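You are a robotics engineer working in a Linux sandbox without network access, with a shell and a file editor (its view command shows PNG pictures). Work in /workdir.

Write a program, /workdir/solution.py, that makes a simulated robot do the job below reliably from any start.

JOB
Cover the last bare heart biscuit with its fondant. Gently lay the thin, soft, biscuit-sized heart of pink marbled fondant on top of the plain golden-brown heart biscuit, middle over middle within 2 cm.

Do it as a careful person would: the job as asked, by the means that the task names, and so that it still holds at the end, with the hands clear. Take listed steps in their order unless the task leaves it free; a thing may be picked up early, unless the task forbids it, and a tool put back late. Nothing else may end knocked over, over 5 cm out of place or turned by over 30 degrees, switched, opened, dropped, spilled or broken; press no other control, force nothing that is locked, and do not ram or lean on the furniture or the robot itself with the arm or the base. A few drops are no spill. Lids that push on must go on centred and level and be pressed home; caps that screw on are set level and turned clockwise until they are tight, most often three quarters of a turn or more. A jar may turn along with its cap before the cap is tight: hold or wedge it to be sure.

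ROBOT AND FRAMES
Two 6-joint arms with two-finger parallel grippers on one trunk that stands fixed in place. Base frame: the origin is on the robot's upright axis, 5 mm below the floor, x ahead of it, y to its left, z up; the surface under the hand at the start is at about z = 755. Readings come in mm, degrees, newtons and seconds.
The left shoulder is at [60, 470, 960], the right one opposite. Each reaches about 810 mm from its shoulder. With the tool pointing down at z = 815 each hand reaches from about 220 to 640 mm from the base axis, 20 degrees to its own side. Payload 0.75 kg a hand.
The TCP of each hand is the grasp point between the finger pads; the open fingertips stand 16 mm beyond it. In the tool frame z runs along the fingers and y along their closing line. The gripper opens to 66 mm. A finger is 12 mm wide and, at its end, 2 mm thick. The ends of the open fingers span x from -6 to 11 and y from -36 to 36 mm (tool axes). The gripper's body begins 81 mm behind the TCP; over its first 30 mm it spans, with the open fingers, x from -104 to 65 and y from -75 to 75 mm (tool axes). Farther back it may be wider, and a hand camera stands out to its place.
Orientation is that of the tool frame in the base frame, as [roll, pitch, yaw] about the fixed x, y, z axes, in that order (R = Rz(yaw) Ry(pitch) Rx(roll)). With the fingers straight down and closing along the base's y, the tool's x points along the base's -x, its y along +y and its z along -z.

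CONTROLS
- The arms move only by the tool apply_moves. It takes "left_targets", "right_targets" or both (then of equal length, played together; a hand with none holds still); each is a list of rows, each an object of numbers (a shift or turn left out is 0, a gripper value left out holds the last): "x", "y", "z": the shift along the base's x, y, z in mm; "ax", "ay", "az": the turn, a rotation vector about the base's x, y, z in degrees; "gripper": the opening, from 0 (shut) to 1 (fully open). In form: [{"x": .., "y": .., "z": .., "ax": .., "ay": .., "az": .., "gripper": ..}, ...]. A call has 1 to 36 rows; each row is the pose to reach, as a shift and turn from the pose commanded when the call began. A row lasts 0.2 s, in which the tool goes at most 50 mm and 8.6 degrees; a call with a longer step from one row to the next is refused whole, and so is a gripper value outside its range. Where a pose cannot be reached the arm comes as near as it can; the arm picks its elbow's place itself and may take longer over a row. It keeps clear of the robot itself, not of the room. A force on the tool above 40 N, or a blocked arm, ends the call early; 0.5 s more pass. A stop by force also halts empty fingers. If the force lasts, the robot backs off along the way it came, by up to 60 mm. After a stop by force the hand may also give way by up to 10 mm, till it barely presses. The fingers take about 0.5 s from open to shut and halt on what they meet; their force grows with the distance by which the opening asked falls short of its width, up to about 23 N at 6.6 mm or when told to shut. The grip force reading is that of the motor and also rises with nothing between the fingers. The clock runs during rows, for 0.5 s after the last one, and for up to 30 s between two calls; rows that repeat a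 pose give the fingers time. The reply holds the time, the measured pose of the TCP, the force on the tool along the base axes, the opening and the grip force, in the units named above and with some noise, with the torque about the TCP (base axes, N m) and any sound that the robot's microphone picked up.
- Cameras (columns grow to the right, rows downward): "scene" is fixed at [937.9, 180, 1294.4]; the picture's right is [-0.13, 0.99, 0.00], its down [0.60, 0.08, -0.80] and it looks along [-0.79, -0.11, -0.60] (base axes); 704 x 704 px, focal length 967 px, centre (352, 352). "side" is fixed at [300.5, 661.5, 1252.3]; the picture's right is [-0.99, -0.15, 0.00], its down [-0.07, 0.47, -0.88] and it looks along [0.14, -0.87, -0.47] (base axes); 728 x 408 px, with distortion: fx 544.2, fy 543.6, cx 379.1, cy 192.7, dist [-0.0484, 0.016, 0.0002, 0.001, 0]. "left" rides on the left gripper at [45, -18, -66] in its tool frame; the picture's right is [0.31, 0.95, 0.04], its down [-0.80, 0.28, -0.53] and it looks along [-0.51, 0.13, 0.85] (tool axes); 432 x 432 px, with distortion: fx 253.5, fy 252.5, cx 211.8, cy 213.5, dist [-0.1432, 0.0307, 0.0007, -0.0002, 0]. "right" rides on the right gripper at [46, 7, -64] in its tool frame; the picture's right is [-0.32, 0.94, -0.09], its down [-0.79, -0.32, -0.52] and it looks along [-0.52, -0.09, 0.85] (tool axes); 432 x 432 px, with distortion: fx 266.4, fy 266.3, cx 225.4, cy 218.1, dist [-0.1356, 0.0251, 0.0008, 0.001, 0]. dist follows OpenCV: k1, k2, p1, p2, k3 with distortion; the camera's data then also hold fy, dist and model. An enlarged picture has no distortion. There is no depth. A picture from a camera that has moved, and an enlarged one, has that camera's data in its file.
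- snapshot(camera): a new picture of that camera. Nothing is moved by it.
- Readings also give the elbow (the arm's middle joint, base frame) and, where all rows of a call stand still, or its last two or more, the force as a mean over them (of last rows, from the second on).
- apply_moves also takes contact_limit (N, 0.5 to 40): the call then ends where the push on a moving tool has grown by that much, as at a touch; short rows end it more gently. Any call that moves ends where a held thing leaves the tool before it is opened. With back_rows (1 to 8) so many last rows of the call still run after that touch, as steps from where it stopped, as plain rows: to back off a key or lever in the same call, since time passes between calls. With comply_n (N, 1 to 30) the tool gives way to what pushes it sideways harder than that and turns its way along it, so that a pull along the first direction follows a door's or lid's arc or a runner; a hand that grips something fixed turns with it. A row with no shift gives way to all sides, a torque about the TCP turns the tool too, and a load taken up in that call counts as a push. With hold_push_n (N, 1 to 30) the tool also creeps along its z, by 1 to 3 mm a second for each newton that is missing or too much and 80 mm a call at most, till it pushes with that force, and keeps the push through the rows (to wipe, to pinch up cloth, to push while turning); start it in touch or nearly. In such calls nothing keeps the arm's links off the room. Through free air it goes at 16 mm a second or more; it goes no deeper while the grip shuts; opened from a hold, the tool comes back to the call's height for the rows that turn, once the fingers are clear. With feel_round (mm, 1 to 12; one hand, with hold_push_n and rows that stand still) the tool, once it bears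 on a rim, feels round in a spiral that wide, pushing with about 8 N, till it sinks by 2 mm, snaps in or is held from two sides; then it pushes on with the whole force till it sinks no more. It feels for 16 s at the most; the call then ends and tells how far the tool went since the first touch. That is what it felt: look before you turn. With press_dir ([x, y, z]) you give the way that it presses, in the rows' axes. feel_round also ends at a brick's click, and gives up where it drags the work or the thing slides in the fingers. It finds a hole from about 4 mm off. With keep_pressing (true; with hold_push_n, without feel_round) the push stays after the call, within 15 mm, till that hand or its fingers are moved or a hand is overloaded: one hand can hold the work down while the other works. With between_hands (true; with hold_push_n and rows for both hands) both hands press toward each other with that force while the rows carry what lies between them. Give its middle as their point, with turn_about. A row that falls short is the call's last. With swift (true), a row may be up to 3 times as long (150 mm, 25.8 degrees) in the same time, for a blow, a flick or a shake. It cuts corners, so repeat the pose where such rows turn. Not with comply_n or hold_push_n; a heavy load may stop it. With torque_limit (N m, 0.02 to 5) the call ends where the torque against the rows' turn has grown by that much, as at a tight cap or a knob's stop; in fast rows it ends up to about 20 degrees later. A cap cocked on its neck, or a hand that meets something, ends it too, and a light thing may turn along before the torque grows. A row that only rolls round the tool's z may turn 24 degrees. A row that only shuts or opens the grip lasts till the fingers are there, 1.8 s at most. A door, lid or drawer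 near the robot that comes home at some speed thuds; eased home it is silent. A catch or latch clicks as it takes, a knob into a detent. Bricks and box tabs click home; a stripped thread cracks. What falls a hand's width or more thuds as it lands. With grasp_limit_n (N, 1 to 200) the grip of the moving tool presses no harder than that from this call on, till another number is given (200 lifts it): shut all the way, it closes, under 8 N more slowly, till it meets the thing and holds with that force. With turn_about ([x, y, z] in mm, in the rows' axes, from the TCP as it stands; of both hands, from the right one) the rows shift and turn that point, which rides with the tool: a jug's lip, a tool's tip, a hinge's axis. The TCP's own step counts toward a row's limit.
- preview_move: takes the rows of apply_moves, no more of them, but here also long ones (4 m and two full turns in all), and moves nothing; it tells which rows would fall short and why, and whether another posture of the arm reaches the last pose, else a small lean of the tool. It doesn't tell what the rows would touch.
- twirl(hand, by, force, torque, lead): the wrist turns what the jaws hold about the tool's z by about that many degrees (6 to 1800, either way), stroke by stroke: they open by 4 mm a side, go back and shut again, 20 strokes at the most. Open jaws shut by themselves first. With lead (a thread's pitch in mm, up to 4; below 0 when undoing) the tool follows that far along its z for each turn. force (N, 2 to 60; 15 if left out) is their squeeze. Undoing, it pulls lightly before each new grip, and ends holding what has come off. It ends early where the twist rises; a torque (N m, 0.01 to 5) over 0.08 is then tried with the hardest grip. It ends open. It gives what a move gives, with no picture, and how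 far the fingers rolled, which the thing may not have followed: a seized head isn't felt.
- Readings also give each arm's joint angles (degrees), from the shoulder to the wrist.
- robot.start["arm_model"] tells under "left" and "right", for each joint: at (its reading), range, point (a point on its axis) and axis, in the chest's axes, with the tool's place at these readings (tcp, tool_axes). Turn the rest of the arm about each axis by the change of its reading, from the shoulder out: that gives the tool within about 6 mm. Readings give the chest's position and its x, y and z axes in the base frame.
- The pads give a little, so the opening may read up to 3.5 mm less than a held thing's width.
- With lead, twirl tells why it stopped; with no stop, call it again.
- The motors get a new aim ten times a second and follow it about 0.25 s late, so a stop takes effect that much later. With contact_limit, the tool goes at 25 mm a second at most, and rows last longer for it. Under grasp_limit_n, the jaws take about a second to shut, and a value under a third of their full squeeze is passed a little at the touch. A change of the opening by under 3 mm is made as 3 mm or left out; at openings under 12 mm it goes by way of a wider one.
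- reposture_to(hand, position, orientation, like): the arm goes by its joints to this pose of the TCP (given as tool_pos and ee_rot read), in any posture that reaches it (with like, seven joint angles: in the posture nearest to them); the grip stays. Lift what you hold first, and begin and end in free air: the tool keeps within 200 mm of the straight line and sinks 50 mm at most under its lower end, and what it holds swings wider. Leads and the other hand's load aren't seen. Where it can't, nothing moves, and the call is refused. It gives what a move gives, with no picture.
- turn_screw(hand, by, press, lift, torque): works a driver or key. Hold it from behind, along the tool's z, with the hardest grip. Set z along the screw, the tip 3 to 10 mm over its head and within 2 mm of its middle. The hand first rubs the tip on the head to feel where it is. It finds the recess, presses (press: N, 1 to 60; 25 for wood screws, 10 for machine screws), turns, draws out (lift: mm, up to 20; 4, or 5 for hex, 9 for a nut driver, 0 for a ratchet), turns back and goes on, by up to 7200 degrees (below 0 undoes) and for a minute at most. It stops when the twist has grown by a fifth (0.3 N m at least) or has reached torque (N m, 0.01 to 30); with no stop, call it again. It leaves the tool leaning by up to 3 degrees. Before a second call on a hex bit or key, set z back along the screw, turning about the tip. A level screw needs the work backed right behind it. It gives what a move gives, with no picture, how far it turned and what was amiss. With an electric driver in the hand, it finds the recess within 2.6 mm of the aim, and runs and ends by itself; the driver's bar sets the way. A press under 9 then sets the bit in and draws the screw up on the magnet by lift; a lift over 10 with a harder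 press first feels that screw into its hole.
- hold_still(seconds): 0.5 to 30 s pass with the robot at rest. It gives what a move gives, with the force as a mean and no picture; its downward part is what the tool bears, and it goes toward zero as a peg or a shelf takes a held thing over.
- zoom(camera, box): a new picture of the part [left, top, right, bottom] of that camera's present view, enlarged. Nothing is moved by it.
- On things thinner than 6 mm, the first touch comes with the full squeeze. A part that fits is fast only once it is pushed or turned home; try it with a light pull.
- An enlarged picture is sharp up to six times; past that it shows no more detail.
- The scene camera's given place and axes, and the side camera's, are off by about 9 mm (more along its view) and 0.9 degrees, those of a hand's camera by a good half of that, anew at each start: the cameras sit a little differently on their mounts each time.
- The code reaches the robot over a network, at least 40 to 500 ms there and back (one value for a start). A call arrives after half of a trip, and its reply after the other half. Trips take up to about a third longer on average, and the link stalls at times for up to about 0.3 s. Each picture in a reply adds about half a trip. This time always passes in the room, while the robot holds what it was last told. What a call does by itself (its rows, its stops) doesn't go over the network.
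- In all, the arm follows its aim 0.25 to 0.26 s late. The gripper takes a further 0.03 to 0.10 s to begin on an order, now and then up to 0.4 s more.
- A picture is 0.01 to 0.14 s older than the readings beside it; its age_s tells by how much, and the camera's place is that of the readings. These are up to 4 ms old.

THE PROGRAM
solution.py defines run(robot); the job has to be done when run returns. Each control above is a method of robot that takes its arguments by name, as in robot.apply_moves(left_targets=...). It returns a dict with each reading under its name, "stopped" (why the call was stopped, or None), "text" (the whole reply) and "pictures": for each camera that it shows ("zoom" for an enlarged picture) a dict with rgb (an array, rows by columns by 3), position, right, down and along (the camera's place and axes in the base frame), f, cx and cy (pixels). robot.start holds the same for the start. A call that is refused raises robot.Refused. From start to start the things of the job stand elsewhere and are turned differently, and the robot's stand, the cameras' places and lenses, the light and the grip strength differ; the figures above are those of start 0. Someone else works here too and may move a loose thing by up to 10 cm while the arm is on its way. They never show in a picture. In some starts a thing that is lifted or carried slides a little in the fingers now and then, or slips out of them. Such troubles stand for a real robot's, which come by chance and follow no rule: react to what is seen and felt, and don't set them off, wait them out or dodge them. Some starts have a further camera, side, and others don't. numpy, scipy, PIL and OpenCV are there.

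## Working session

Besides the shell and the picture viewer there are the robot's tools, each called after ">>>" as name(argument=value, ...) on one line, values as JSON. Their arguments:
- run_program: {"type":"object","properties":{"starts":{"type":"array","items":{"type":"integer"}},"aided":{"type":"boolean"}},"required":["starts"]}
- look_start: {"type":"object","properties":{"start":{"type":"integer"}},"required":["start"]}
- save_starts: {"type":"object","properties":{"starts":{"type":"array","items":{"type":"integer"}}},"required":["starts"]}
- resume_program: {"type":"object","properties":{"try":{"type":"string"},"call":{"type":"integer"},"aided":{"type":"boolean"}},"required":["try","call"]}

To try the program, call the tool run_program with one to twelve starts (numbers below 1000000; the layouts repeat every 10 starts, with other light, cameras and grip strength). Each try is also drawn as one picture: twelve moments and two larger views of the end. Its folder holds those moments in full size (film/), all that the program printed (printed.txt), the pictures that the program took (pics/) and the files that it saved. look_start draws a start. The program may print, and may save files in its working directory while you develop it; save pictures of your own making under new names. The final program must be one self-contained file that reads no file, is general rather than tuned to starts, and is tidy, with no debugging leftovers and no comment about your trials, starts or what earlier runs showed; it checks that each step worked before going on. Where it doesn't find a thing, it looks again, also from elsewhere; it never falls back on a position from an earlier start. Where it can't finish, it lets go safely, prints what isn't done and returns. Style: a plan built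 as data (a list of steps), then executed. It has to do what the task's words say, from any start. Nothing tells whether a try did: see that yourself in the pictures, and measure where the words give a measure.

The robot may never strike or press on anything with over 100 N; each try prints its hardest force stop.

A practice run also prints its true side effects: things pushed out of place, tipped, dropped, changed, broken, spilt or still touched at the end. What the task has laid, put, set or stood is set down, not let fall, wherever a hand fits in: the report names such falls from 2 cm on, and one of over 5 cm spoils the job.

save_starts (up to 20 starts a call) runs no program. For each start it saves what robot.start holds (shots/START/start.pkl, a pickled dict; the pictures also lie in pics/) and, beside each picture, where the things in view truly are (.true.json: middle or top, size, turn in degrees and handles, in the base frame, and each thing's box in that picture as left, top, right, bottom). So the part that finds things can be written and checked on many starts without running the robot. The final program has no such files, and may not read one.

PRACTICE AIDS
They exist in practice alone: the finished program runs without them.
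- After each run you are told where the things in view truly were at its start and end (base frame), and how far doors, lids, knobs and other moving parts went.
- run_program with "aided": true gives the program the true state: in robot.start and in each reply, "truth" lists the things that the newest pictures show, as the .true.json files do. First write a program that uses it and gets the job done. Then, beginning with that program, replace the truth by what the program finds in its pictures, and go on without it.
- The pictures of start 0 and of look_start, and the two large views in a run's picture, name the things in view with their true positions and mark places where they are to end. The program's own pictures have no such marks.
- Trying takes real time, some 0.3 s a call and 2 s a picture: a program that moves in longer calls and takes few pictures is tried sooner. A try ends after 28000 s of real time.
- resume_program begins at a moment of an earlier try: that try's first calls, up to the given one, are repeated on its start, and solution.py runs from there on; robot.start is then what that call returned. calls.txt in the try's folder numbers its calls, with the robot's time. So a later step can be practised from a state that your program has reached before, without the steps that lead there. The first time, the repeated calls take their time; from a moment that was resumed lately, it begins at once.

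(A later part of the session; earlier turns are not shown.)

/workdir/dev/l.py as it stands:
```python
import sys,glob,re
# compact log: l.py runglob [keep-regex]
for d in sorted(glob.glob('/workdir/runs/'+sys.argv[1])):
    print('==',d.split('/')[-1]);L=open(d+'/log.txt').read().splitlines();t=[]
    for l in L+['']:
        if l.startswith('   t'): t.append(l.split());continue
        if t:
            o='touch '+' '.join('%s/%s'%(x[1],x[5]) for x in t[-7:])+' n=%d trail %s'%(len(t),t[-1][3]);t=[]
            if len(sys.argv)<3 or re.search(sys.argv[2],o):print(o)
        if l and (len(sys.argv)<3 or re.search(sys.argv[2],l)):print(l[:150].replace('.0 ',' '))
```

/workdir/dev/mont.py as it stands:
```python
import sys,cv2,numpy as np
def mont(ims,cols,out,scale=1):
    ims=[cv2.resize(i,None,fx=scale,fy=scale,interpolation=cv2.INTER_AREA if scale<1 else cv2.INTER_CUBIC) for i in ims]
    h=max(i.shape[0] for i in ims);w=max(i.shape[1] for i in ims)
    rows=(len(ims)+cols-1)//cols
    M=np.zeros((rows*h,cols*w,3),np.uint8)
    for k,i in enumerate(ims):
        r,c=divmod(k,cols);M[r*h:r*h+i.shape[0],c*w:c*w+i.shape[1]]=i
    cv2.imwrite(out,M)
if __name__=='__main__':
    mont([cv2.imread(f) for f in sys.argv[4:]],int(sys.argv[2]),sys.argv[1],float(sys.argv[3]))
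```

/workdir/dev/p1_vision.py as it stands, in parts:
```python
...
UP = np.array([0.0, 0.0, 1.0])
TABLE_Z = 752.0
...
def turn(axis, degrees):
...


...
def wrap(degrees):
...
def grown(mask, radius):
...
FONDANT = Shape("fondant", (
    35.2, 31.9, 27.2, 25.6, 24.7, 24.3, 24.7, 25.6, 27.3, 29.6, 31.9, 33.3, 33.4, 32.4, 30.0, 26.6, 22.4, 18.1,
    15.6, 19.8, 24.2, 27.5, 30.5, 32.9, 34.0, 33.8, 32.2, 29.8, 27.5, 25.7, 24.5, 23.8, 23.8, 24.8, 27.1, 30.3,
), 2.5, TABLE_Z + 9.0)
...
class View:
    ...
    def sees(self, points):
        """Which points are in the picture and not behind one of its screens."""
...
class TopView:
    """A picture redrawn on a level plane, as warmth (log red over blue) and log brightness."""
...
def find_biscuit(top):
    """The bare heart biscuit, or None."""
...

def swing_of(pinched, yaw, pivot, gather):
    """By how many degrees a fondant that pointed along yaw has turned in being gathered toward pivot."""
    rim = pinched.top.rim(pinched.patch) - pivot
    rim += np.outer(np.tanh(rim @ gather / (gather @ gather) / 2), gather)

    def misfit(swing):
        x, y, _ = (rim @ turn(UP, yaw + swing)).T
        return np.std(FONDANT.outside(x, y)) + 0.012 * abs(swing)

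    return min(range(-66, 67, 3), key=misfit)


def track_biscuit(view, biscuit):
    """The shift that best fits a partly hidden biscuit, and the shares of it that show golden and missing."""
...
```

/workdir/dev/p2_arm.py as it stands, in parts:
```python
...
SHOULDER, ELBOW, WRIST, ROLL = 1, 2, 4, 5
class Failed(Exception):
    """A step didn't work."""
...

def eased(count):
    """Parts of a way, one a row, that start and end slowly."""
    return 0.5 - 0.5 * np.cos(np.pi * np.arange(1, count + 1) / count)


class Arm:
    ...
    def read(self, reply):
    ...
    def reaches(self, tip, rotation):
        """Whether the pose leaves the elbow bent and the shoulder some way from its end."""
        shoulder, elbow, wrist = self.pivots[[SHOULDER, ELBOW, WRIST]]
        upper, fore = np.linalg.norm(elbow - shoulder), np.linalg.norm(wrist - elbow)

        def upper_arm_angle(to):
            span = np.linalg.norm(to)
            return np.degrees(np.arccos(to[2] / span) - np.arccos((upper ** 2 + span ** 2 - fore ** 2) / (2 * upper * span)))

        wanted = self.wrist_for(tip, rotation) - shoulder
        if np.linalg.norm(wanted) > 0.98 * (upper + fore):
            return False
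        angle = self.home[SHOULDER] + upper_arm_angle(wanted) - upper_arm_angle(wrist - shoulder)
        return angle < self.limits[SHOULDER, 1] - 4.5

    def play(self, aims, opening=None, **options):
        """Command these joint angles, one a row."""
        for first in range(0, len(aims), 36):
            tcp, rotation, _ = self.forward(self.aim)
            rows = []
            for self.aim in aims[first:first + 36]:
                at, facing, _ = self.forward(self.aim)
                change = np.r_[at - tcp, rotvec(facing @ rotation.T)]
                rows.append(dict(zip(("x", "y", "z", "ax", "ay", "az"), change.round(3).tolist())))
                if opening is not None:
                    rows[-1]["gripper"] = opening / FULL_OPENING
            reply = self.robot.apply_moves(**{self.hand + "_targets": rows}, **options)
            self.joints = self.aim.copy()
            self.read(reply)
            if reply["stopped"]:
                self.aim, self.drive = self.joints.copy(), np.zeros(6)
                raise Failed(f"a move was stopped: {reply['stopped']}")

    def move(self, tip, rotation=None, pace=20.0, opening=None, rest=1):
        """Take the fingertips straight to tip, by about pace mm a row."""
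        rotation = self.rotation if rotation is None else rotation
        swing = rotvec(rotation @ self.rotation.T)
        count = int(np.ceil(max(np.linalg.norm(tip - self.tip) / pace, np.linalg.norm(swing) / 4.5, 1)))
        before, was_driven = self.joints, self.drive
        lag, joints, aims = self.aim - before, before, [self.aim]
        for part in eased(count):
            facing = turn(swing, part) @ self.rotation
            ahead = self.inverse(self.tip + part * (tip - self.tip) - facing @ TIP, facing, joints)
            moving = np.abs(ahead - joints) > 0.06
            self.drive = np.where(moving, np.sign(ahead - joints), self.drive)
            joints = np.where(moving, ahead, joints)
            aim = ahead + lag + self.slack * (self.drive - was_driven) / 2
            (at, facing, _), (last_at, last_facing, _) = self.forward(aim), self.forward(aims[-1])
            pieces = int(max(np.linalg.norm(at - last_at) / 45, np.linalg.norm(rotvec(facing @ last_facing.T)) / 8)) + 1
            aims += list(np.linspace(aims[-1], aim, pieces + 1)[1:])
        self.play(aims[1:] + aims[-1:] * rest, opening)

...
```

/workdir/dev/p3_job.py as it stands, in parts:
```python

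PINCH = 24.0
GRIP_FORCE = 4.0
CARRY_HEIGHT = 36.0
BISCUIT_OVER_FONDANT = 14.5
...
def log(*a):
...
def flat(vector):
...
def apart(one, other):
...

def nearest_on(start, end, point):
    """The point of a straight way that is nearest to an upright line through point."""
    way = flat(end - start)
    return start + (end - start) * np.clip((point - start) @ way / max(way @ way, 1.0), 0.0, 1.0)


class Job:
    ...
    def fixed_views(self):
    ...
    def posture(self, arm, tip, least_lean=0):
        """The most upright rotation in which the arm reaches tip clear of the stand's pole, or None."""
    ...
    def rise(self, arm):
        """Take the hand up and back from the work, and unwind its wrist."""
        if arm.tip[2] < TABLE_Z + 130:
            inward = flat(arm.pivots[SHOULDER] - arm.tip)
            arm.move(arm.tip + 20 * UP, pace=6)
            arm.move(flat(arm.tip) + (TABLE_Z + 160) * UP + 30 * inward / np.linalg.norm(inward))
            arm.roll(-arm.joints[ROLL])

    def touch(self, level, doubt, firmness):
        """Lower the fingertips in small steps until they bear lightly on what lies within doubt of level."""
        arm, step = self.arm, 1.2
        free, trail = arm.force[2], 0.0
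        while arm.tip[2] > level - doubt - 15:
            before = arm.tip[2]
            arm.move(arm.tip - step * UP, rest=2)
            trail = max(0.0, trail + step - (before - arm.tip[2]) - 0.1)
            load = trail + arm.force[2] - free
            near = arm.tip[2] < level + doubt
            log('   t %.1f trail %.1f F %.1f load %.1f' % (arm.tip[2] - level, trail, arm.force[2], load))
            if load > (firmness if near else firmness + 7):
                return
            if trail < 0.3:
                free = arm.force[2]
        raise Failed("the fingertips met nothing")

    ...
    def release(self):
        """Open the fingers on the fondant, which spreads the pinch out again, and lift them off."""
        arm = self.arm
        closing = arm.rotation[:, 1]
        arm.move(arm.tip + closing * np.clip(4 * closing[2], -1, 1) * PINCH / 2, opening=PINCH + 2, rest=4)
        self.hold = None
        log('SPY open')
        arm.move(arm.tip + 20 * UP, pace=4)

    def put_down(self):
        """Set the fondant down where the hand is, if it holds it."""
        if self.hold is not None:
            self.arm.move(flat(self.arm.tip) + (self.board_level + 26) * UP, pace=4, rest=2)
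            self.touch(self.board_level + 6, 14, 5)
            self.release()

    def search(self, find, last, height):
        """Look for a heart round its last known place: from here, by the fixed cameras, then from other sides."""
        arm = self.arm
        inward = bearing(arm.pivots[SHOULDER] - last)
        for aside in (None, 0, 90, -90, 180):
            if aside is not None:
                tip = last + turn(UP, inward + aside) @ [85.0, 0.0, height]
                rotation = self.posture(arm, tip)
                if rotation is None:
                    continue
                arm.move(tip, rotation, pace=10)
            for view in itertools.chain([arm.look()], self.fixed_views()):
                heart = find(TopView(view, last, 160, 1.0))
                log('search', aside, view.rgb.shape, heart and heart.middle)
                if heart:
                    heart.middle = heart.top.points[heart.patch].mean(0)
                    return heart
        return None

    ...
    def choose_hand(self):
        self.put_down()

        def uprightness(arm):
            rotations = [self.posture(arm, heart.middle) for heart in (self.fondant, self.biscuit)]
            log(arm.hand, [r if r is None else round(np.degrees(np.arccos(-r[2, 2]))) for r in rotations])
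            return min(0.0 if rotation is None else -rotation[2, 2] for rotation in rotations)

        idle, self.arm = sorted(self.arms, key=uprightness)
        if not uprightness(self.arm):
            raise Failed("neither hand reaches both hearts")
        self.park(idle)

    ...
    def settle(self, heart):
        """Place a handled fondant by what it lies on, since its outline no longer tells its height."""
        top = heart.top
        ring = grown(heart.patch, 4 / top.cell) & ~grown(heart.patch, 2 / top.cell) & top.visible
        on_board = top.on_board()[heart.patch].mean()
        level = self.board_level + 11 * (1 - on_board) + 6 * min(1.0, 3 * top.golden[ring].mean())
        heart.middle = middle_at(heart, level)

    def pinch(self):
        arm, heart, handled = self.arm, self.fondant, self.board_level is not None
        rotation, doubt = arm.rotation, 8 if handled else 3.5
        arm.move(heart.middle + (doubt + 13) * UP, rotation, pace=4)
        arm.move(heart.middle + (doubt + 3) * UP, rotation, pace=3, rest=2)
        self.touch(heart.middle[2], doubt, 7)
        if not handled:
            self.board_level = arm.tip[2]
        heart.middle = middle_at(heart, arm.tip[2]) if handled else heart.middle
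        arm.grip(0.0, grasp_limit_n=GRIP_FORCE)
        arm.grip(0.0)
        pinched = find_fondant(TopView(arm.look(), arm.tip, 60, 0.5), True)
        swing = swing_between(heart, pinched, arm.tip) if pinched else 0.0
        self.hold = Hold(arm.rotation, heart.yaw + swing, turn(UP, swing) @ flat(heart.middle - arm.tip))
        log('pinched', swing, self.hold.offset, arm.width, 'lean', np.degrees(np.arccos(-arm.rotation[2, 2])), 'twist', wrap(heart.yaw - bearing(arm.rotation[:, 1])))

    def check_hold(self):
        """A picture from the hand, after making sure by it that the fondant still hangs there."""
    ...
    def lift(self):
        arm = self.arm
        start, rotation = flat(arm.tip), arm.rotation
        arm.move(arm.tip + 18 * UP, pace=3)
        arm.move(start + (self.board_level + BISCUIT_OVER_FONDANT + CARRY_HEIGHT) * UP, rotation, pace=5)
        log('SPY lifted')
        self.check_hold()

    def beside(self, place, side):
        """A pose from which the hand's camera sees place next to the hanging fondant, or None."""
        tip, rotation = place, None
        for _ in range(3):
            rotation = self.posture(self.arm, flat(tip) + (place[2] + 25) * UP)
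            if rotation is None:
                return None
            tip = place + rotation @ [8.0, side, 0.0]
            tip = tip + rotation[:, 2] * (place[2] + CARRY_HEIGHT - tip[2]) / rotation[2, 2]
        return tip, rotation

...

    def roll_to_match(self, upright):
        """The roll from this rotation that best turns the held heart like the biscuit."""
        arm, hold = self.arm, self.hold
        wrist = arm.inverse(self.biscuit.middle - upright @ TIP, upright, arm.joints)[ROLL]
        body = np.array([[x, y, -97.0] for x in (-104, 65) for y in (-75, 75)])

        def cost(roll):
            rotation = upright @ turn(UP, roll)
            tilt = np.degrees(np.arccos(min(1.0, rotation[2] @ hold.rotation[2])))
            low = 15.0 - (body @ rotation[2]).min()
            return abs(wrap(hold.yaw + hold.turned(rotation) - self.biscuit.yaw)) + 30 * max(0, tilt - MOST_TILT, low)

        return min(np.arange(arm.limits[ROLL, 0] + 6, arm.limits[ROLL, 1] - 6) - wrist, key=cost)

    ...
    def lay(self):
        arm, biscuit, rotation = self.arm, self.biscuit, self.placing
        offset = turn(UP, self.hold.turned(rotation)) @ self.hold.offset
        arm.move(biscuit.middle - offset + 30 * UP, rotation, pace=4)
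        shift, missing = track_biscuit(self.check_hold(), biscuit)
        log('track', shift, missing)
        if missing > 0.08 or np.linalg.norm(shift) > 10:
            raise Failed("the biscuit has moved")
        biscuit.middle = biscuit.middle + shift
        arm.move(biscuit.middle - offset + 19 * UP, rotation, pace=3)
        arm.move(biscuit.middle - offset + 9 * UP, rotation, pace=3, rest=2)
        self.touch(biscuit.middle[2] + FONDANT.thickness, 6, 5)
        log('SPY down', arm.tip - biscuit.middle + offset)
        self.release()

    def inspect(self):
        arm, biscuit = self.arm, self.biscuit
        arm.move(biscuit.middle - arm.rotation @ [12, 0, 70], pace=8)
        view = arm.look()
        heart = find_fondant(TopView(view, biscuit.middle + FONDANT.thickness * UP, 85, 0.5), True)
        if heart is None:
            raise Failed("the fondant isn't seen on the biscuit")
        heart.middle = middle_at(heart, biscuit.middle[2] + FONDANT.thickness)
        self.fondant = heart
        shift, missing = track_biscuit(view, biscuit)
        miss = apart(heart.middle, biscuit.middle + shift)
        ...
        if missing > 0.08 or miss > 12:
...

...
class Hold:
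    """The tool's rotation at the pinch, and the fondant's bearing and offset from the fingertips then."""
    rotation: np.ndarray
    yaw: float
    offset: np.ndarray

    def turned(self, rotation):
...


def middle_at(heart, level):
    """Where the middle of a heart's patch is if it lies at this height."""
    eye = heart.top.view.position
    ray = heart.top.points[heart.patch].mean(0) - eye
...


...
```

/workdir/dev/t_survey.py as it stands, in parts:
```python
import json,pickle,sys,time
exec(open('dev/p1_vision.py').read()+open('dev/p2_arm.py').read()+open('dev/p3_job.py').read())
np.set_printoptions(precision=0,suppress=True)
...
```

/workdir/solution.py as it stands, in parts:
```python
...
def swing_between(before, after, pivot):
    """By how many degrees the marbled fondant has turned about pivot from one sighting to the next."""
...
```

```bash
cd /workdir; python3 - <<'E'
p='dev/p1_vision.py';s=open(p).read()
s=s.replace("def swing_of(pinched, yaw, pivot, gather):","def swing_of(pinched, yaw, pivot):").replace("    rim += np.outer(np.tanh(rim @ gather / (gather @ gather) / 2), gather)\n","")
open(p,'w').write(s)

p='dev/p2_arm.py';s=open(p).read()
s=s.replace("> 0.98 * (upper + fore)","> 0.94 * (upper + fore)")
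s=s.replace('''"""Command these joint angles, one a row."""''','''"""Command these joint angles, one a row. Returns why that was stopped, or None."""''')
s=s.replace('''                raise Failed(f"a move was stopped: {reply['stopped']}")
''','''                return reply["stopped"]
        return None
''')
s=s.replace('''        """Take the fingertips straight to tip, by about pace mm a row."""
        rotation = self.rotation if rotation is None else rotation
''','''        """Take the fingertips straight to tip, by about pace mm a row; a large roll is made first.

        The joints' friction alone can read as a force that stops a move, so it is taken up again, slower.
        """
        rotation = self.rotation if rotation is None else rotation
        roll = wrap(self.joints[ROLL] + twist(self.rotation.T @ rotation)) - self.joints[ROLL]
        if abs(roll) > 75:
            self.roll(roll)
        for slowing in (1.0, 0.6, 0.4):
            stopped = self.play(self.path(tip, rotation, pace * slowing, rest), opening)
            if not stopped:
                return
            log('STOP', stopped[:60], self.tip - tip)
        raise Failed(f"a move was stopped: {stopped}")

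    def path(self, tip, rotation, pace, rest):
        """The joint angles to command for a straight move, each joint led by its slack."""
''').replace("        self.play(aims[1:] + aims[-1:] * rest, opening)","        return aims[1:] + aims[-1:] * rest")
s=s.replace('''def eased(count)''','''def twist(rotation):
    """The part of a rotation that is about the z axis, in degrees."""
    _, _, z, w = Rotation.from_matrix(rotation).as_quat()
    return wrap(2 * np.degrees(np.arctan2(z, w)))


def eased(count)''')
open(p,'w').write(s)

p='dev/p3_job.py';s=open(p).read()
def sub(a,b,new):
    global s
    i=s.index(a);j=s.index(b,i);s=s[:i]+new+s[j:]
sub('''        """Take the hand up and back''','    def touch(','''        """Take the hand well up from the work."""
        if arm.tip[2] < TABLE_Z + 120:
            arm.move(arm.tip + 25 * UP, pace=6)
            above = flat(arm.tip) + (TABLE_Z + 150) * UP
            arm.move(above, self.posture(arm, above))

''')
sub('''        """Open the fingers on the fondant''','    def search(','''        """Open the fingers, the lower one staying where it is, and lift them off the fondant."""
        arm = self.arm
        closing = arm.rotation[:, 1]
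        arm.move(arm.tip + closing * np.clip(4 * closing[2], -1, 1) * RELEASE / 2, opening=RELEASE, rest=4)
        self.hold = None
        log('SPY open')
        arm.move(arm.tip + 20 * UP, pace=4)

    def put_back(self):
        """Set the fondant down where it was taken, if the hand holds it."""
        if self.hold is not None:
            place, rotation = self.hold.place, self.hold.rotation
            self.arm.move(flat(place) + self.carry_level() * UP, rotation, pace=7)
            self.descend(place, rotation, 6, 5)
            self.fondant.middle = self.arm.tip.copy()
            self.release()

    def carry_level(self):
        return self.board_level + BISCUIT_OVER_FONDANT + CARRY_HEIGHT

''')
s=s.replace('''    def touch(self, level, doubt, firmness):
        """Lower the fingertips in small steps until they bear lightly on what lies within doubt of level."""
        arm, step = self.arm, 1.2
''','''    def descend(self, place, rotation, doubt, firmness):
        """Lower the fingertips, at last in small steps, until they bear lightly on what lies at place.

        A touch shows as the tips trailing their command while the upward force grows; firmness is the
        sum of the two (mm and N) at which to stop, and doubt how far off the height of place may be.
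        """
        arm, level, step = self.arm, place[2], 1.2
        arm.move(place + (doubt + 15) * UP, rotation, pace=4)
        arm.move(place + (doubt + 4) * UP, rotation, pace=3, rest=2)
''')
sub("        rotation, doubt = arm.rotation, 8 if","        if not handled:\n            self.board","        self.descend(heart.middle, arm.rotation, 8 if handled else 3, 8)\n")
s=s.replace("swing_between(heart, pinched, arm.tip)","swing_of(pinched, heart.yaw, arm.tip)").replace("Hold(arm.rotation, heart.yaw","Hold(arm.tip, arm.rotation, heart.yaw")
s=s.replace("start + (self.board_level + BISCUIT_OVER_FONDANT + CARRY_HEIGHT) * UP","start + self.carry_level() * UP")
sub("    def beside(self","    def roll_to_match",'''    def screened(self, view):
        """The view with the hanging fondant screened off too."""
        view.screens.append(np.vstack([ring(self.arm.tip, 30), ring(self.arm.tip - 18 * UP, 27)]))
        return view

    def viewpoint(self, view, place, tried):
        """A new pose at carrying height from which the hand's camera sees most of a biscuit at place."""
        arm, rated = self.arm, []
        for tip in ring(flat(place) + self.carry_level() * UP, 72):
            rotation = self.posture(arm, tip - 10 * UP)
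            if rotation is not None and all(apart(tip, other) > 45 for other in tried):
                seen = view.sees((ring(place, 42) - tip) @ rotation @ arm.rotation.T + arm.tip).mean()
                rated.append((seen - 0.001 * apart(tip, arm.tip), tip, rotation))
        if not rated:
            raise Failed("the biscuit wasn't found within this hand's reach")
        log('viewpoint', max(r[0] for r in rated))
        return max(rated, key=lambda item: item[0])[1:]

    def sight_biscuit(self):
        view, tried = self.screened(self.check_hold()), []
        for _ in range(8):
            last = flat(self.biscuit.middle) + (self.board_level + BISCUIT_OVER_FONDANT) * UP
            tip, rotation = self.viewpoint(view, last, tried)
            self.arm.move(tip, rotation, pace=7)
            tried.append(tip)
            view = self.screened(self.check_hold())
            heart = find_biscuit(TopView(view, last, 140, 0.6))
            log('B', heart and (heart.middle, heart.yaw, heart.seen, heart.agree, heart.middle - last), self.arm.tip - tip)
            if heart and apart(heart.middle, last) < 35:
                self.biscuit = heart
                return
            heart = heart or first(find_biscuit(TopView(other, last, 200, 1.0)) for other in self.fixed_views())
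            if heart and apart(heart.middle, last) > 30:
                self.biscuit, tried = heart, []
        raise Failed("the biscuit wasn't found")

''')
sub("        offset = turn(UP, self.hold.turned(rotation))","        self.release()\n\n    def inspect",'''        ahead = biscuit.middle - 20 * rotation[:, 0]
        arm.move(ahead + rotation[:, 2] * (biscuit.middle[2] + 33 - ahead[2]) / rotation[2, 2], rotation, pace=5)
        shift, golden, missing = track_biscuit(self.check_hold(), biscuit)
        log('track', shift, golden, missing)
        if golden < 0.08 or missing > 0.08 or np.linalg.norm(shift) > 12:
            raise Failed("the biscuit isn't where it was")
        biscuit.middle = biscuit.middle + shift
        place = biscuit.middle + FONDANT.thickness * UP - turn(UP, self.hold.turned(rotation)) @ self.hold.offset
        arm.move(place + 28 * UP, rotation, pace=5)
        self.descend(place, rotation, 5, 5)
        log('SPY down', arm.tip - place)
''')
s=s.replace("shift, missing = track_biscuit(view","shift, _, missing = track_biscuit(view")
sub('''    """The tool's rotation at the pinch''',"\n\ndef middle_at",'''    """Where and how the fondant was pinched, and its bearing and offset from the fingertips then."""
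    place: np.ndarray
    rotation: np.ndarray
    yaw: float
    offset: np.ndarray

    def turned(self, rotation):
        """How far the fondant has turned about the upright once the tool has this rotation."""
        return twist(rotation @ self.rotation.T)
''')
s=s.replace("        log('SPY lifted')\n        self.check_hold()\n","        log('SPY lifted')\n")
s=s.replace("self.put_down()","self.put_back()").replace("PINCH = 24.0","PINCH = 18.0\nRELEASE = 13.0")
s=s.replace('''def nearest_on(''','''def ring(middle, radius):
    return np.array([middle + radius * turn(UP, angle)[:, 0] for angle in range(0, 360, 15)])


def first(things):
    return next((thing for thing in things if thing), None)


def nearest_on(''')
s=s.replace("ring = grown(heart.patch, 4","around = grown(heart.patch, 4").replace("top.golden[ring]","top.golden[around]")
open(p,'w').write(s)
E
cat dev/p1_vision.py dev/p2_arm.py dev/p3_job.py dev/dbg2.py > solution.py; python3 -m pyflakes solution.py 2>&1 | head; python3 -c "import ast;ast.parse(open('/workdir/solution.py').read())"
```

```text
python3.13: No module named pyflakes
```

>>> run_program(starts=[1,4,5,6,7,9], aided=true)

```text
start 1: the program ran to its end; ended at 140 s after 107 calls; force stops 0; side effects: none; picture: runs/012_start1/film.png
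truly, at the start (base frame, mm): fondant heart middle [574.0, 1.0, 749.0]; plain heart biscuit middle [503.0, 31.0, 761.0], turned -91.0 degrees; phone stand middle [452.0, -207.0, 971.0], turned 45.0 degrees; stitching wheel middle [301.0, -122.0, 745.0], turned -98.0 degrees; toothed wheel middle [310.0, -51.0, 744.0], turned to -0.0 degrees (shut 0.0, open 360.0); teddy bear biscuit middle [435.0, 165.0, 761.0], turned 96.0 degrees; water pot middle [314.0, 172.0, 756.0], turned 141.0 degrees; teddy bear biscuit middle [473.0, 215.0, 761.0], turned 96.0 degrees; teddy bear biscuit middle [481.0, 124.0, 761.0], turned 96.0 degrees; cooling rack middle [459.0, 106.0, 749.0], turned 50.0 degrees; teddy bear biscuit middle [523.0, 172.0, 761.0], turned 96.0 degrees; water brush middle [390.0, 309.0, 745.0], turned 74.0 degrees; fondant board middle [648.0, -33.0, 743.0], turned 34.0 degrees; teddy bear biscuit middle [604.0, 177.0, 761.0], turned 96.0 degrees; fondant smoother middle [541.0, -378.0, 764.0], turned 74.0 degrees; lustre dust pot middle [582.0, 346.0, 745.0], turned 117.0 degrees
truly, at the end (base frame, mm): fondant heart middle [504.0, 39.0, 766.0]; plain heart biscuit middle [504.0, 32.0, 761.0], turned -91.0 degrees; teddy bear biscuit middle [481.0, 124.0, 761.0], turned 96.0 degrees; cooling rack middle [459.0, 106.0, 749.0], turned 50.0 degrees; teddy bear biscuit middle [523.0, 172.0, 761.0], turned 96.0 degrees; teddy bear biscuit middle [435.0, 165.0, 761.0], turned 96.0 degrees; teddy bear biscuit middle [604.0, 177.0, 761.0], turned 96.0 degrees; teddy bear biscuit middle [473.0, 215.0, 761.0], turned 96.0 degrees; fondant board middle [648.0, -33.0, 743.0], turned 34.0 degrees; phone stand middle [452.0, -207.0, 971.0], turned 45.0 degrees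; toothed wheel middle [310.0, -51.0, 744.0], turned to -0.0 degrees (shut 0.0, open 360.0); water pot middle [314.0, 172.0, 756.0], turned 141.0 degrees; stitching wheel middle [301.0, -122.0, 745.0], turned -98.0 degrees; water brush middle [390.0, 309.0, 745.0], turned 74.0 degrees; lustre dust pot middle [582.0, 346.0, 745.0], turned 117.0 degrees; heart cutter middle [784.0, -161.0, 750.0], turned 108.0 degrees
truly, parts that move: toothed wheel turns from 0 (shut) to 360 (open) degrees: -0 at the start, -0 to -0 on the way, -0 at the end
sight the fondant: the fondant doesn't stay in one place
done

start 4: the program ran to its end; ended at 285 s after 179 calls; force stops 0; side effects: fondant heart is still touched; picture: runs/012_start4/film.png
truly, at the start (base frame, mm): fondant heart middle [581.0, 9.0, 756.0]; plain heart biscuit middle [500.0, 38.0, 769.0], turned 18.0 degrees; teddy bear biscuit middle [444.0, 175.0, 769.0], turned 96.0 degrees; water pot middle [323.0, 214.0, 764.0], turned 94.0 degrees; cooling rack middle [467.0, 115.0, 757.0], turned 49.0 degrees; teddy bear biscuit middle [490.0, 134.0, 769.0], turned 96.0 degrees; teddy bear biscuit middle [483.0, 224.0, 769.0], turned 96.0 degrees; phone stand arm middle [447.0, -267.0, 1179.0], turned to 0.0 degrees (shut 0.0, open 170.0); teddy bear biscuit middle [532.0, 181.0, 769.0], turned 96.0 degrees; phone stand middle [458.0, -186.0, 957.0], turned 20.0 degrees; water brush middle [466.0, 354.0, 752.0], turned 4.0 degrees; teddy bear biscuit middle [613.0, 185.0, 769.0], turned 96.0 degrees; stitching wheel middle [315.0, -112.0, 753.0], turned -66.0 degrees; toothed wheel middle [287.0, -47.0, 752.0], turned to -0.0 degrees (shut 0.0, open 360.0); lustre dust pot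 middle [546.0, 419.0, 753.0], turned 116.0 degrees; dusting brush middle [637.0, 364.0, 752.0], turned 120.0 degrees
truly, at the end (base frame, mm): fondant heart middle [540.0, 16.0, 766.0]; plain heart biscuit middle [517.0, 52.0, 769.0], turned -5.0 degrees; cooling rack middle [467.0, 115.0, 757.0], turned 49.0 degrees; teddy bear biscuit middle [490.0, 134.0, 769.0], turned 96.0 degrees; teddy bear biscuit middle [444.0, 175.0, 769.0], turned 96.0 degrees; teddy bear biscuit middle [532.0, 181.0, 769.0], turned 96.0 degrees; teddy bear biscuit middle [483.0, 224.0, 769.0], turned 96.0 degrees; teddy bear biscuit middle [613.0, 185.0, 769.0], turned 96.0 degrees; toothed wheel middle [287.0, -47.0, 752.0], turned to -0.0 degrees (shut 0.0, open 360.0); water pot middle [323.0, 214.0, 764.0], turned 94.0 degrees; fondant board middle [655.0, -25.0, 751.0], turned 33.0 degrees; stitching wheel middle [315.0, -112.0, 753.0], turned -66.0 degrees; phone stand middle [458.0, -186.0, 957.0], turned 20.0 degrees; phone stand arm middle [447.0, -267.0, 1179.0], turned to 0.0 degrees (shut 0.0, open 170.0); water brush middle [466.0, 354.0, 752.0], turned 4.0 degrees; lustre dust pot middle [546.0, 419.0, 753.0], turned 116.0 degrees
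truly, parts that move: phone stand arm turns from 0 (shut) to 170 (open) degrees: 0 at the start, 0 to 0 on the way, 0 at the end; toothed wheel turns from 0 (shut) to 360 (open) degrees: -0 at the start, -0 to -0 on the way, -0 at the end
inspect the result: the fondant isn't middle over middle on the biscuit
sight the biscuit: the fondant isn't in the fingers
inspect the result: the fondant isn't middle over middle on the biscuit
lay the fondant: the fondant isn't in the fingers
not done

start 5: the program ran to its end; ended at 86 s after 59 calls; force stops 0; side effects: none; picture: runs/012_start5/film.png
truly, at the start (base frame, mm): fondant heart middle [599.0, -34.0, 759.0]; plain heart biscuit middle [566.0, 29.0, 772.0], turned 96.0 degrees; phone stand middle [457.0, -215.0, 978.0], turned 30.0 degrees; water pot middle [400.0, 183.0, 767.0], turned 85.0 degrees; stitching wheel middle [313.0, -92.0, 755.0], turned -95.0 degrees; teddy bear biscuit middle [493.0, 153.0, 772.0], turned 85.0 degrees; toothed wheel middle [320.0, -21.0, 754.0], turned to -0.0 degrees (shut 0.0, open 360.0); cooling rack middle [505.0, 90.0, 760.0], turned 39.0 degrees; phone stand arm middle [462.0, -304.0, 1219.0], turned to 0.0 degrees (shut 0.0, open 170.0); teddy bear biscuit middle [531.0, 104.0, 772.0], turned 85.0 degrees; teddy bear biscuit middle [540.0, 194.0, 772.0], turned 85.0 degrees; fondant smoother middle [492.0, -384.0, 775.0], turned 103.0 degrees; teddy bear biscuit middle [581.0, 143.0, 772.0], turned 85.0 degrees; phone clamp middle [464.0, -413.0, 1212.0], slid to -0.0 (shut 0.0, open 27.0); ball tool middle [571.0, -367.0, 756.0], turned 93.0 degrees; water brush middle [508.0, 329.0, 755.0], turned 25.0 degrees
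truly, at the end (base frame, mm): fondant heart middle [568.0, 31.0, 777.0]; plain heart biscuit middle [566.0, 29.0, 772.0], turned 96.0 degrees; cooling rack middle [505.0, 90.0, 760.0], turned 39.0 degrees; teddy bear biscuit middle [531.0, 104.0, 772.0], turned 85.0 degrees; teddy bear biscuit middle [581.0, 143.0, 772.0], turned 85.0 degrees; teddy bear biscuit middle [493.0, 153.0, 772.0], turned 85.0 degrees; fondant board middle [665.0, -81.0, 754.0], turned 23.0 degrees; teddy bear biscuit middle [662.0, 132.0, 772.0], turned 85.0 degrees; teddy bear biscuit middle [540.0, 194.0, 772.0], turned 85.0 degrees; phone stand middle [457.0, -215.0, 978.0], turned 30.0 degrees; toothed wheel middle [320.0, -21.0, 754.0], turned to -0.0 degrees (shut 0.0, open 360.0); water pot middle [400.0, 183.0, 767.0], turned 85.0 degrees; stitching wheel middle [313.0, -92.0, 755.0], turned -95.0 degrees; teddy bear cutter middle [681.0, -278.0, 759.0], turned 100.0 degrees; water brush middle [508.0, 329.0, 755.0], turned 25.0 degrees; heart cutter middle [772.0, -244.0, 761.0], turned 101.0 degrees
truly, parts that move: toothed wheel turns from 0 (shut) to 360 (open) degrees: -0 at the start, -0 to -0 on the way, -0 at the end; phone stand arm turns from 0 (shut) to 170 (open) degrees: 0 at the start, 0 to 0 on the way, 0 at the end; phone clamp slides from 0 (shut) to 27 (open) mm: -0 at the start, -0 to -0 on the way, -0 at the end
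done

start 6: the program ran to its end; ended at 216 s after 126 calls; force stops 0; side effects: none; picture: runs/012_start6/film.png
truly, at the start (base frame, mm): fondant heart middle [588.0, -14.0, 765.0]; plain heart biscuit middle [448.0, -19.0, 777.0], turned -146.0 degrees; phone stand middle [437.0, -210.0, 973.0], turned -9.0 degrees; water pot middle [399.0, 228.0, 773.0], turned 110.0 degrees; teddy bear biscuit middle [469.0, 165.0, 777.0], turned 90.0 degrees; phone stand arm middle [387.0, -279.0, 1203.0], turned to 0.0 degrees (shut 0.0, open 170.0); teddy bear biscuit middle [512.0, 210.0, 777.0], turned 90.0 degrees; stitching wheel middle [319.0, -81.0, 761.0], turned -79.0 degrees; cooling rack middle [486.0, 104.0, 765.0], turned 43.0 degrees; teddy bear biscuit middle [510.0, 120.0, 777.0], turned 90.0 degrees; phone clamp middle [323.0, -361.0, 1196.0], slid to -0.0 (shut 0.0, open 26.0); water brush middle [469.0, 317.0, 761.0], turned 11.0 degrees; teddy bear biscuit middle [557.0, 162.0, 777.0], turned 90.0 degrees; toothed wheel middle [305.0, -12.0, 760.0], turned to -0.0 degrees (shut 0.0, open 360.0); teddy bear biscuit middle [638.0, 157.0, 777.0], turned 90.0 degrees; fondant smoother middle [526.0, -372.0, 780.0], turned 85.0 degrees
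truly, at the end (base frame, mm): fondant heart middle [437.0, -21.0, 782.0]; plain heart biscuit middle [446.0, -19.0, 777.0], turned -147.0 degrees; cooling rack middle [486.0, 103.0, 765.0], turned 43.0 degrees; teddy bear biscuit middle [510.0, 120.0, 777.0], turned 90.0 degrees; toothed wheel middle [305.0, -12.0, 760.0], turned to -0.0 degrees (shut 0.0, open 360.0); stitching wheel middle [319.0, -81.0, 761.0], turned -79.0 degrees; teddy bear biscuit middle [469.0, 165.0, 777.0], turned 90.0 degrees; phone stand middle [437.0, -210.0, 973.0], turned -9.0 degrees; teddy bear biscuit middle [557.0, 162.0, 777.0], turned 90.0 degrees; phone clamp middle [323.0, -361.0, 1196.0], slid to -0.0 (shut 0.0, open 26.0); phone stand arm middle [387.0, -279.0, 1203.0], turned to 0.0 degrees (shut 0.0, open 170.0); teddy bear biscuit middle [512.0, 210.0, 777.0], turned 90.0 degrees; fondant board middle [658.0, -56.0, 760.0], turned 27.0 degrees; water pot middle [399.0, 228.0, 773.0], turned 110.0 degrees; teddy bear biscuit middle [638.0, 157.0, 777.0], turned 90.0 degrees; water brush middle [469.0, 317.0, 761.0], turned 11.0 degrees
truly, parts that move: phone stand arm turns from 0 (shut) to 170 (open) degrees: 0 at the start, 0 to 0 on the way, 0 at the end; phone clamp slides from 0 (shut) to 26 (open) mm: -0 at the start, -0 to -0 on the way, -0 at the end; toothed wheel turns from 0 (shut) to 360 (open) degrees: -0 at the start, -0 to -0 on the way, -0 at the end
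inspect the result: the fondant isn't middle over middle on the biscuit
done

start 7: the program ran to its end; ended at 184 s after 119 calls; force stops 0; side effects: none; picture: runs/012_start7/film.png
truly, at the start (base frame, mm): fondant heart middle [585.0, -33.0, 753.0]; plain heart biscuit middle [491.0, -16.0, 766.0], turned 53.0 degrees; phone stand middle [427.0, -245.0, 960.0], turned -1.0 degrees; phone stand arm middle [388.0, -320.0, 1188.0], turned to 0.0 degrees (shut 0.0, open 170.0); stitching wheel middle [299.0, -76.0, 749.0], turned -81.0 degrees; water pot middle [378.0, 176.0, 761.0], turned 88.0 degrees; teddy bear biscuit middle [472.0, 150.0, 766.0], turned 88.0 degrees; toothed wheel middle [288.0, -6.0, 748.0], turned to -0.0 degrees (shut 0.0, open 360.0); phone clamp middle [336.0, -408.0, 1181.0], slid to -0.0 (shut 0.0, open 25.0); cooling rack middle [487.0, 87.0, 754.0], turned 41.0 degrees; teddy bear biscuit middle [512.0, 103.0, 766.0], turned 88.0 degrees; teddy bear biscuit middle [517.0, 193.0, 766.0], turned 88.0 degrees; teddy bear biscuit middle [560.0, 143.0, 766.0], turned 88.0 degrees; water brush middle [519.0, 339.0, 749.0], turned 33.0 degrees; fondant smoother middle [494.0, -402.0, 769.0], turned 64.0 degrees; teddy bear biscuit middle [641.0, 136.0, 766.0], turned 88.0 degrees
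truly, at the end (base frame, mm): fondant heart middle [501.0, -15.0, 771.0]; plain heart biscuit middle [499.0, -11.0, 766.0], turned 52.0 degrees; cooling rack middle [487.0, 88.0, 754.0], turned 41.0 degrees; teddy bear biscuit middle [512.0, 103.0, 766.0], turned 88.0 degrees; phone stand middle [427.0, -245.0, 960.0], turned -1.0 degrees; teddy bear biscuit middle [472.0, 150.0, 766.0], turned 88.0 degrees; stitching wheel middle [299.0, -76.0, 749.0], turned -81.0 degrees; teddy bear biscuit middle [560.0, 143.0, 766.0], turned 88.0 degrees; toothed wheel middle [288.0, -6.0, 748.0], turned to -0.0 degrees (shut 0.0, open 360.0); fondant board middle [654.0, -77.0, 748.0], turned 25.0 degrees; teddy bear biscuit middle [517.0, 193.0, 766.0], turned 88.0 degrees; water pot middle [378.0, 176.0, 761.0], turned 88.0 degrees; teddy bear biscuit middle [641.0, 136.0, 766.0], turned 88.0 degrees; teddy bear cutter middle [675.0, -268.0, 753.0], turned 58.0 degrees; heart cutter middle [765.0, -214.0, 755.0], turned 93.0 degrees; ball tool middle [581.0, -378.0, 750.0], turned 96.0 degrees
truly, parts that move: phone stand arm turns from 0 (shut) to 170 (open) degrees: 0 at the start, 0 to 0 on the way, 0 at the end; toothed wheel turns from 0 (shut) to 360 (open) degrees: -0 at the start, -0 to -0 on the way, -0 at the end; phone clamp slides from 0 (shut) to 25 (open) mm: -0 at the start, -0 to -0 on the way, -0 at the end
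inspect the result: the fondant isn't seen on the biscuit
done

start 9: the program ran to its end; ended at 90 s after 62 calls; force stops 0; side effects: none; picture: runs/012_start9/film.png
truly, at the start (base frame, mm): fondant heart middle [560.0, -25.0, 757.0]; plain heart biscuit middle [441.0, 10.0, 769.0], turned -179.0 degrees; phone stand middle [390.0, -259.0, 955.0], turned 28.0 degrees; stitching wheel middle [292.0, -116.0, 753.0], turned -62.0 degrees; water pot middle [349.0, 179.0, 764.0], turned 128.0 degrees; toothed wheel middle [259.0, -52.0, 752.0], turned to -0.0 degrees (shut 0.0, open 360.0); teddy bear biscuit middle [430.0, 145.0, 769.0], turned 93.0 degrees; phone stand arm middle [391.0, -341.0, 1175.0], turned to 0.0 degrees (shut 0.0, open 170.0); cooling rack middle [451.0, 85.0, 757.0], turned 47.0 degrees; teddy bear biscuit middle [474.0, 102.0, 769.0], turned 93.0 degrees; teddy bear biscuit middle [470.0, 193.0, 769.0], turned 93.0 degrees; teddy bear biscuit middle [518.0, 148.0, 769.0], turned 93.0 degrees; water brush middle [430.0, 317.0, 753.0], turned 16.0 degrees; teddy bear biscuit middle [599.0, 149.0, 769.0], turned 93.0 degrees; fondant smoother middle [495.0, -392.0, 772.0], turned 88.0 degrees; fondant board middle [633.0, -63.0, 751.0], turned 31.0 degrees
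truly, at the end (base frame, mm): fondant heart middle [445.0, 14.0, 774.0]; plain heart biscuit middle [441.0, 10.0, 769.0], turned -179.0 degrees; cooling rack middle [451.0, 85.0, 757.0], turned 47.0 degrees; teddy bear biscuit middle [474.0, 102.0, 769.0], turned 93.0 degrees; teddy bear biscuit middle [430.0, 145.0, 769.0], turned 93.0 degrees; teddy bear biscuit middle [518.0, 148.0, 769.0], turned 93.0 degrees; stitching wheel middle [292.0, -116.0, 753.0], turned -62.0 degrees; toothed wheel middle [259.0, -52.0, 752.0], turned to -0.0 degrees (shut 0.0, open 360.0); teddy bear biscuit middle [470.0, 193.0, 769.0], turned 93.0 degrees; fondant board middle [633.0, -63.0, 751.0], turned 31.0 degrees; water pot middle [349.0, 179.0, 764.0], turned 128.0 degrees; phone stand middle [390.0, -259.0, 955.0], turned 28.0 degrees; teddy bear biscuit middle [599.0, 149.0, 769.0], turned 93.0 degrees; water brush middle [430.0, 317.0, 753.0], turned 16.0 degrees; teddy bear cutter middle [684.0, -230.0, 756.0], turned 84.0 degrees; heart cutter middle [756.0, -210.0, 758.0], turned 67.0 degrees
truly, parts that move: toothed wheel turns from 0 (shut) to 360 (open) degrees: -0 at the start, -0 to -0 on the way, -0 at the end; phone stand arm turns from 0 (shut) to 170 (open) degrees: 0 at the start, 0 to 0 on the way, 0 at the end
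done
```

```bash
cd /workdir; python3 dev/l.py '012_*' 'pinched|lifted|RES|>>|roll |track|open|^B|STOP' | cut -c1-115; python3 dev/v.py '012_*' 'zoom' 260 6 0,-4,-1
```

```text
== 012_start1
>> sight the fondant: the fondant doesn't stay in one place
pinched -48 [-0.8 4.4 0.0] 0.00 lean 41.2 twist 136.1
SPY lifted TRUE ((578 -3 787.0) 802 770.0)(503 31 761.0) tip [586 7.7 794.9]
B None [-1.2 -1.4 0.3]
B None [1.1 -0.8 3.1]
B ([511.7 37.6 758.4] -169.2 0.81 0.94 [8.4 13.4 -0.1]) [2.6 1.8 1.9]
roll -62 lean 18 left -0.31 [1.1 -6.1 36.7]
track [-4.5 1.5 0.0] 0.47 0.00
SPY open TRUE ((504 39 766.0) 768 765.0)(504 32 761.0) tip [514 31.8 765.7]
RESULT miss 8.9 [-0.3 8.9 2.5] shift [-0.8 0.8 0.0] 0.00 yaw -108.6 agree 0.96 area 2528.8
>> done
== 012_start4
pinched 18 [-4.1 2.2 0.0] 0.00 lean 41.1 twist 136.1
SPY lifted TRUE ((584 5 804.0) 812 797.0)(500 38 769.0) tip [588.4 4.6 812.5]
B ([502.9 38.4 769.8] -60.6 0.69 0.95 [-4.3 -8.6 -4.9]) [3.4 -0.1 4.0]
roll -107 lean 18 left 0.26 [2.2 -8.2 39.6]
track [-1.5 2.2 0.0] 0.34 0.00
SPY open TRUE ((509 30 773.0) 781 768.0)(500 38 769.0) tip [507.6 41.3 778.6]
RESULT miss 13.4 [6.5 -11.7 2.5] shift [0 -0.8 0.0] 0.00 yaw -70.4 agree 0.82 area 2553.8
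>> inspect the result: the fondant isn't middle over middle on the biscuit
pinched 0.00 [-3.3 5.1 0.0] 0.30 lean 21.3 twist -175.3
SPY lifted TRUE ((519 42 772.0) 778 765.0)(500 38 769.0) tip [511.5 21.8 814.8]
>> sight the biscuit: the fondant isn't in the fingers
pinched 0.00 [1.2 0.8 0.0] 0.00 lean 18.3 twist 12.6
SPY lifted TRUE ((516 39 799.0) 812 786.0)(500 38 769.0) tip [511.2 42.8 808.0]
B ([503.7 38.4 768.1] -61.2 0.86 0.89 [2.2 -2.3 -6.5]) [1.9 -1.1 2.8]
roll 122 lean 18 left 0.28 [15.1 -1.1 41.3]
track [-2.2 0.8 0.0] 0.75 0.00
SPY open TRUE ((503 29 774.0) 782 767.0)(501 38 769.0) tip [505.1 32.2 777.9]
RESULT miss 12.8 [0.1 -12.8 2.5] shift [0 0.8 0.0] 0.00 yaw 166.8 agree 0.61 area 2664.5
>> inspect the result: the fondant isn't middle over middle on the biscuit
pinched -18 [-4 1.5 0.0] 0.00 lean 20.5 twist 57.6
SPY lifted TRUE ((503 30 803.0) 814 790.0)(501 38 769.0) tip [506.8 29.5 809.9]
B ([504.7 37.5 768.0] -61.3 0.94 0.90 [3.3 -1.6 -6.6]) [-1.4 -1.7 1.4]
roll 149 lean 18 left -0.52 [15.7 -6.1 40.3]
>> lay the fondant: the fondant isn't in the fingers
>> not done
== 012_start5
pinched 12 [-3.6 -3.5 0.0] 0.00 lean 43.1 twist 66.8
SPY lifted TRUE ((601 -31 809.0) 818 800.0)(566 29 772.0) tip [602 -25.2 817.6]
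B ([560.6 37.6 773.5] 21.4 0.83 0.93 [-14.6 15.1 -3.0]) [-1.4 0.4 -3.7]
roll -92 lean 44 left -93.3 [8.8 1.8 43.6]
track [4.5 0.8 0.0] 0.65 0.00
SPY open TRUE ((568 31 778.0) 782 776.0)(566 29 772.0) tip [565 44.7 784.5]
RESULT miss 9.7 [8.2 5.1 2.5] shift [-4.5 -3 0.0] 0.00 yaw -96.5 agree 0.80 area 2731.2
>> done
== 012_start6
pinched 51 [-4.8 2.4 0.0] 0.00 lean 47.6 twist 134.0
SPY lifted TRUE ((584 -20 807.0) 821 795.0)(448 -19 777.0) tip [595.5 -15.6 825.1]
B ([445.6 -29.3 781.9] 138.6 0.81 0.99 [12.8 -20.1 -3.7]) [8.5 4.4 6.1]
roll 92 lean 20 left -0.35 [8.4 -2.1 35.7]
track [-0.8 6.8 0.0] 0.95 0.01
SPY open TRUE ((453 35 779.0) 810 776.0)(447 -17 777.0) tip [447 -34.1 785.7]
RESULT miss 52.6 [1.5 52.6 2.5] shift [-1.5 0.8 0.0] 0.00 yaw -90 agree 0.70 area 1726.2
>> inspect the result: the fondant isn't middle over middle on the biscuit
pinched 0.00 [3.6 -0.1 0.0] 0.00 lean 9.9 twist 1.86
SPY lifted TRUE ((451 36 814.0) 823 807.0)(446 -19 777.0) tip [446.3 30.7 820.5]
B ([444.1 -27.3 781.8] 137.2 0.89 1.00 [-0.8 -4.8 -3.7]) [1.8 -0.4 3.4]
roll -99 lean 20 left -0.34 [-0.8 -11.3 37.3]
track [1.5 3 0.0] 0.56 0.00
SPY open TRUE ((440 -23 782.0) 786 781.0)(446 -19 777.0) tip [449.7 -31.7 789.0]
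RESULT miss 10 [-10 -0.7 2.5] shift [0.8 -0.8 0.0] 0.00 yaw 3.7 agree 0.34 area 2656.2
>> done
== 012_start7
pinched 9 [-2.2 0.3 0.0] 0.00 lean 38.4 twist 69.8
SPY lifted TRUE ((586 -33 801.0) 809 791.0)(491 -16 766.0) tip [591.7 -34.6 804.1]
B ([496.1 -16.1 764.9] -19.5 0.83 0.91 [3.7 7.4 -1.3]) [-0.9 0.5 2.0]
roll -131.9 lean 20 left -0.47 [13.3 1.4 40.5]
track [-4.5 -1.5 0.0] 0.40 0.00
SPY open TRUE ((497 -19 773.0) 785 770.0)(491 -17 766.0) tip [490.5 -9.9 769.6]
>> inspect the result: the fondant isn't seen on the biscuit
pinched 0.00 [2.3 -2 0.0] 0.00 lean 10.8 twist 24.5
SPY lifted TRUE ((447 -35 804.0) 812 798.0)(498 -11 766.0) tip [451.2 -45 799.8]
B ([496.3 -14.1 759.4] -22 1.00 0.96 [4.7 3.5 -6.8]) [3.2 -0.3 3.0]
roll -168.9 lean 20 left -8.5 [10.6 10.7 38.3]
track [1.5 3.8 0.0] 0.72 0.00
SPY open TRUE ((502 -13 773.0) 787 770.0)(499 -11 766.0) tip [499.5 -10.6 769.0]
RESULT miss 7.4 [2.6 -6.9 2.5] shift [0.8 -2.2 0.0] 0.00 yaw 31.6 agree 0.49 area 2644.2
>> done
== 012_start9
pinched 6 [-4.1 -4.9 0.0] 1.70 lean 39.3 twist 80.9
SPY lifted TRUE ((564 -24 804.0) 812 798.0)(441 10 769.0) tip [571.3 -21.4 806.9]
B ([439.9 6.6 766.8] 103.2 0.64 0.99 [-8.3 15.1 -3.9]) [-0.9 0.6 5.5]
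roll 129 lean 14 left 0.42 [6.2 12.1 38.6]
track [0 -0.8 0.0] 0.51 0.01
SPY open TRUE ((443 14 775.0) 782 773.0)(441 10 769.0) tip [451.6 5.6 775.0]
RESULT miss 8.6 [7.4 4.4 2.5] shift [0 -0.8 0.0] 0.00 yaw -26.4 agree 0.68 area 2590.5
>> done
18
```

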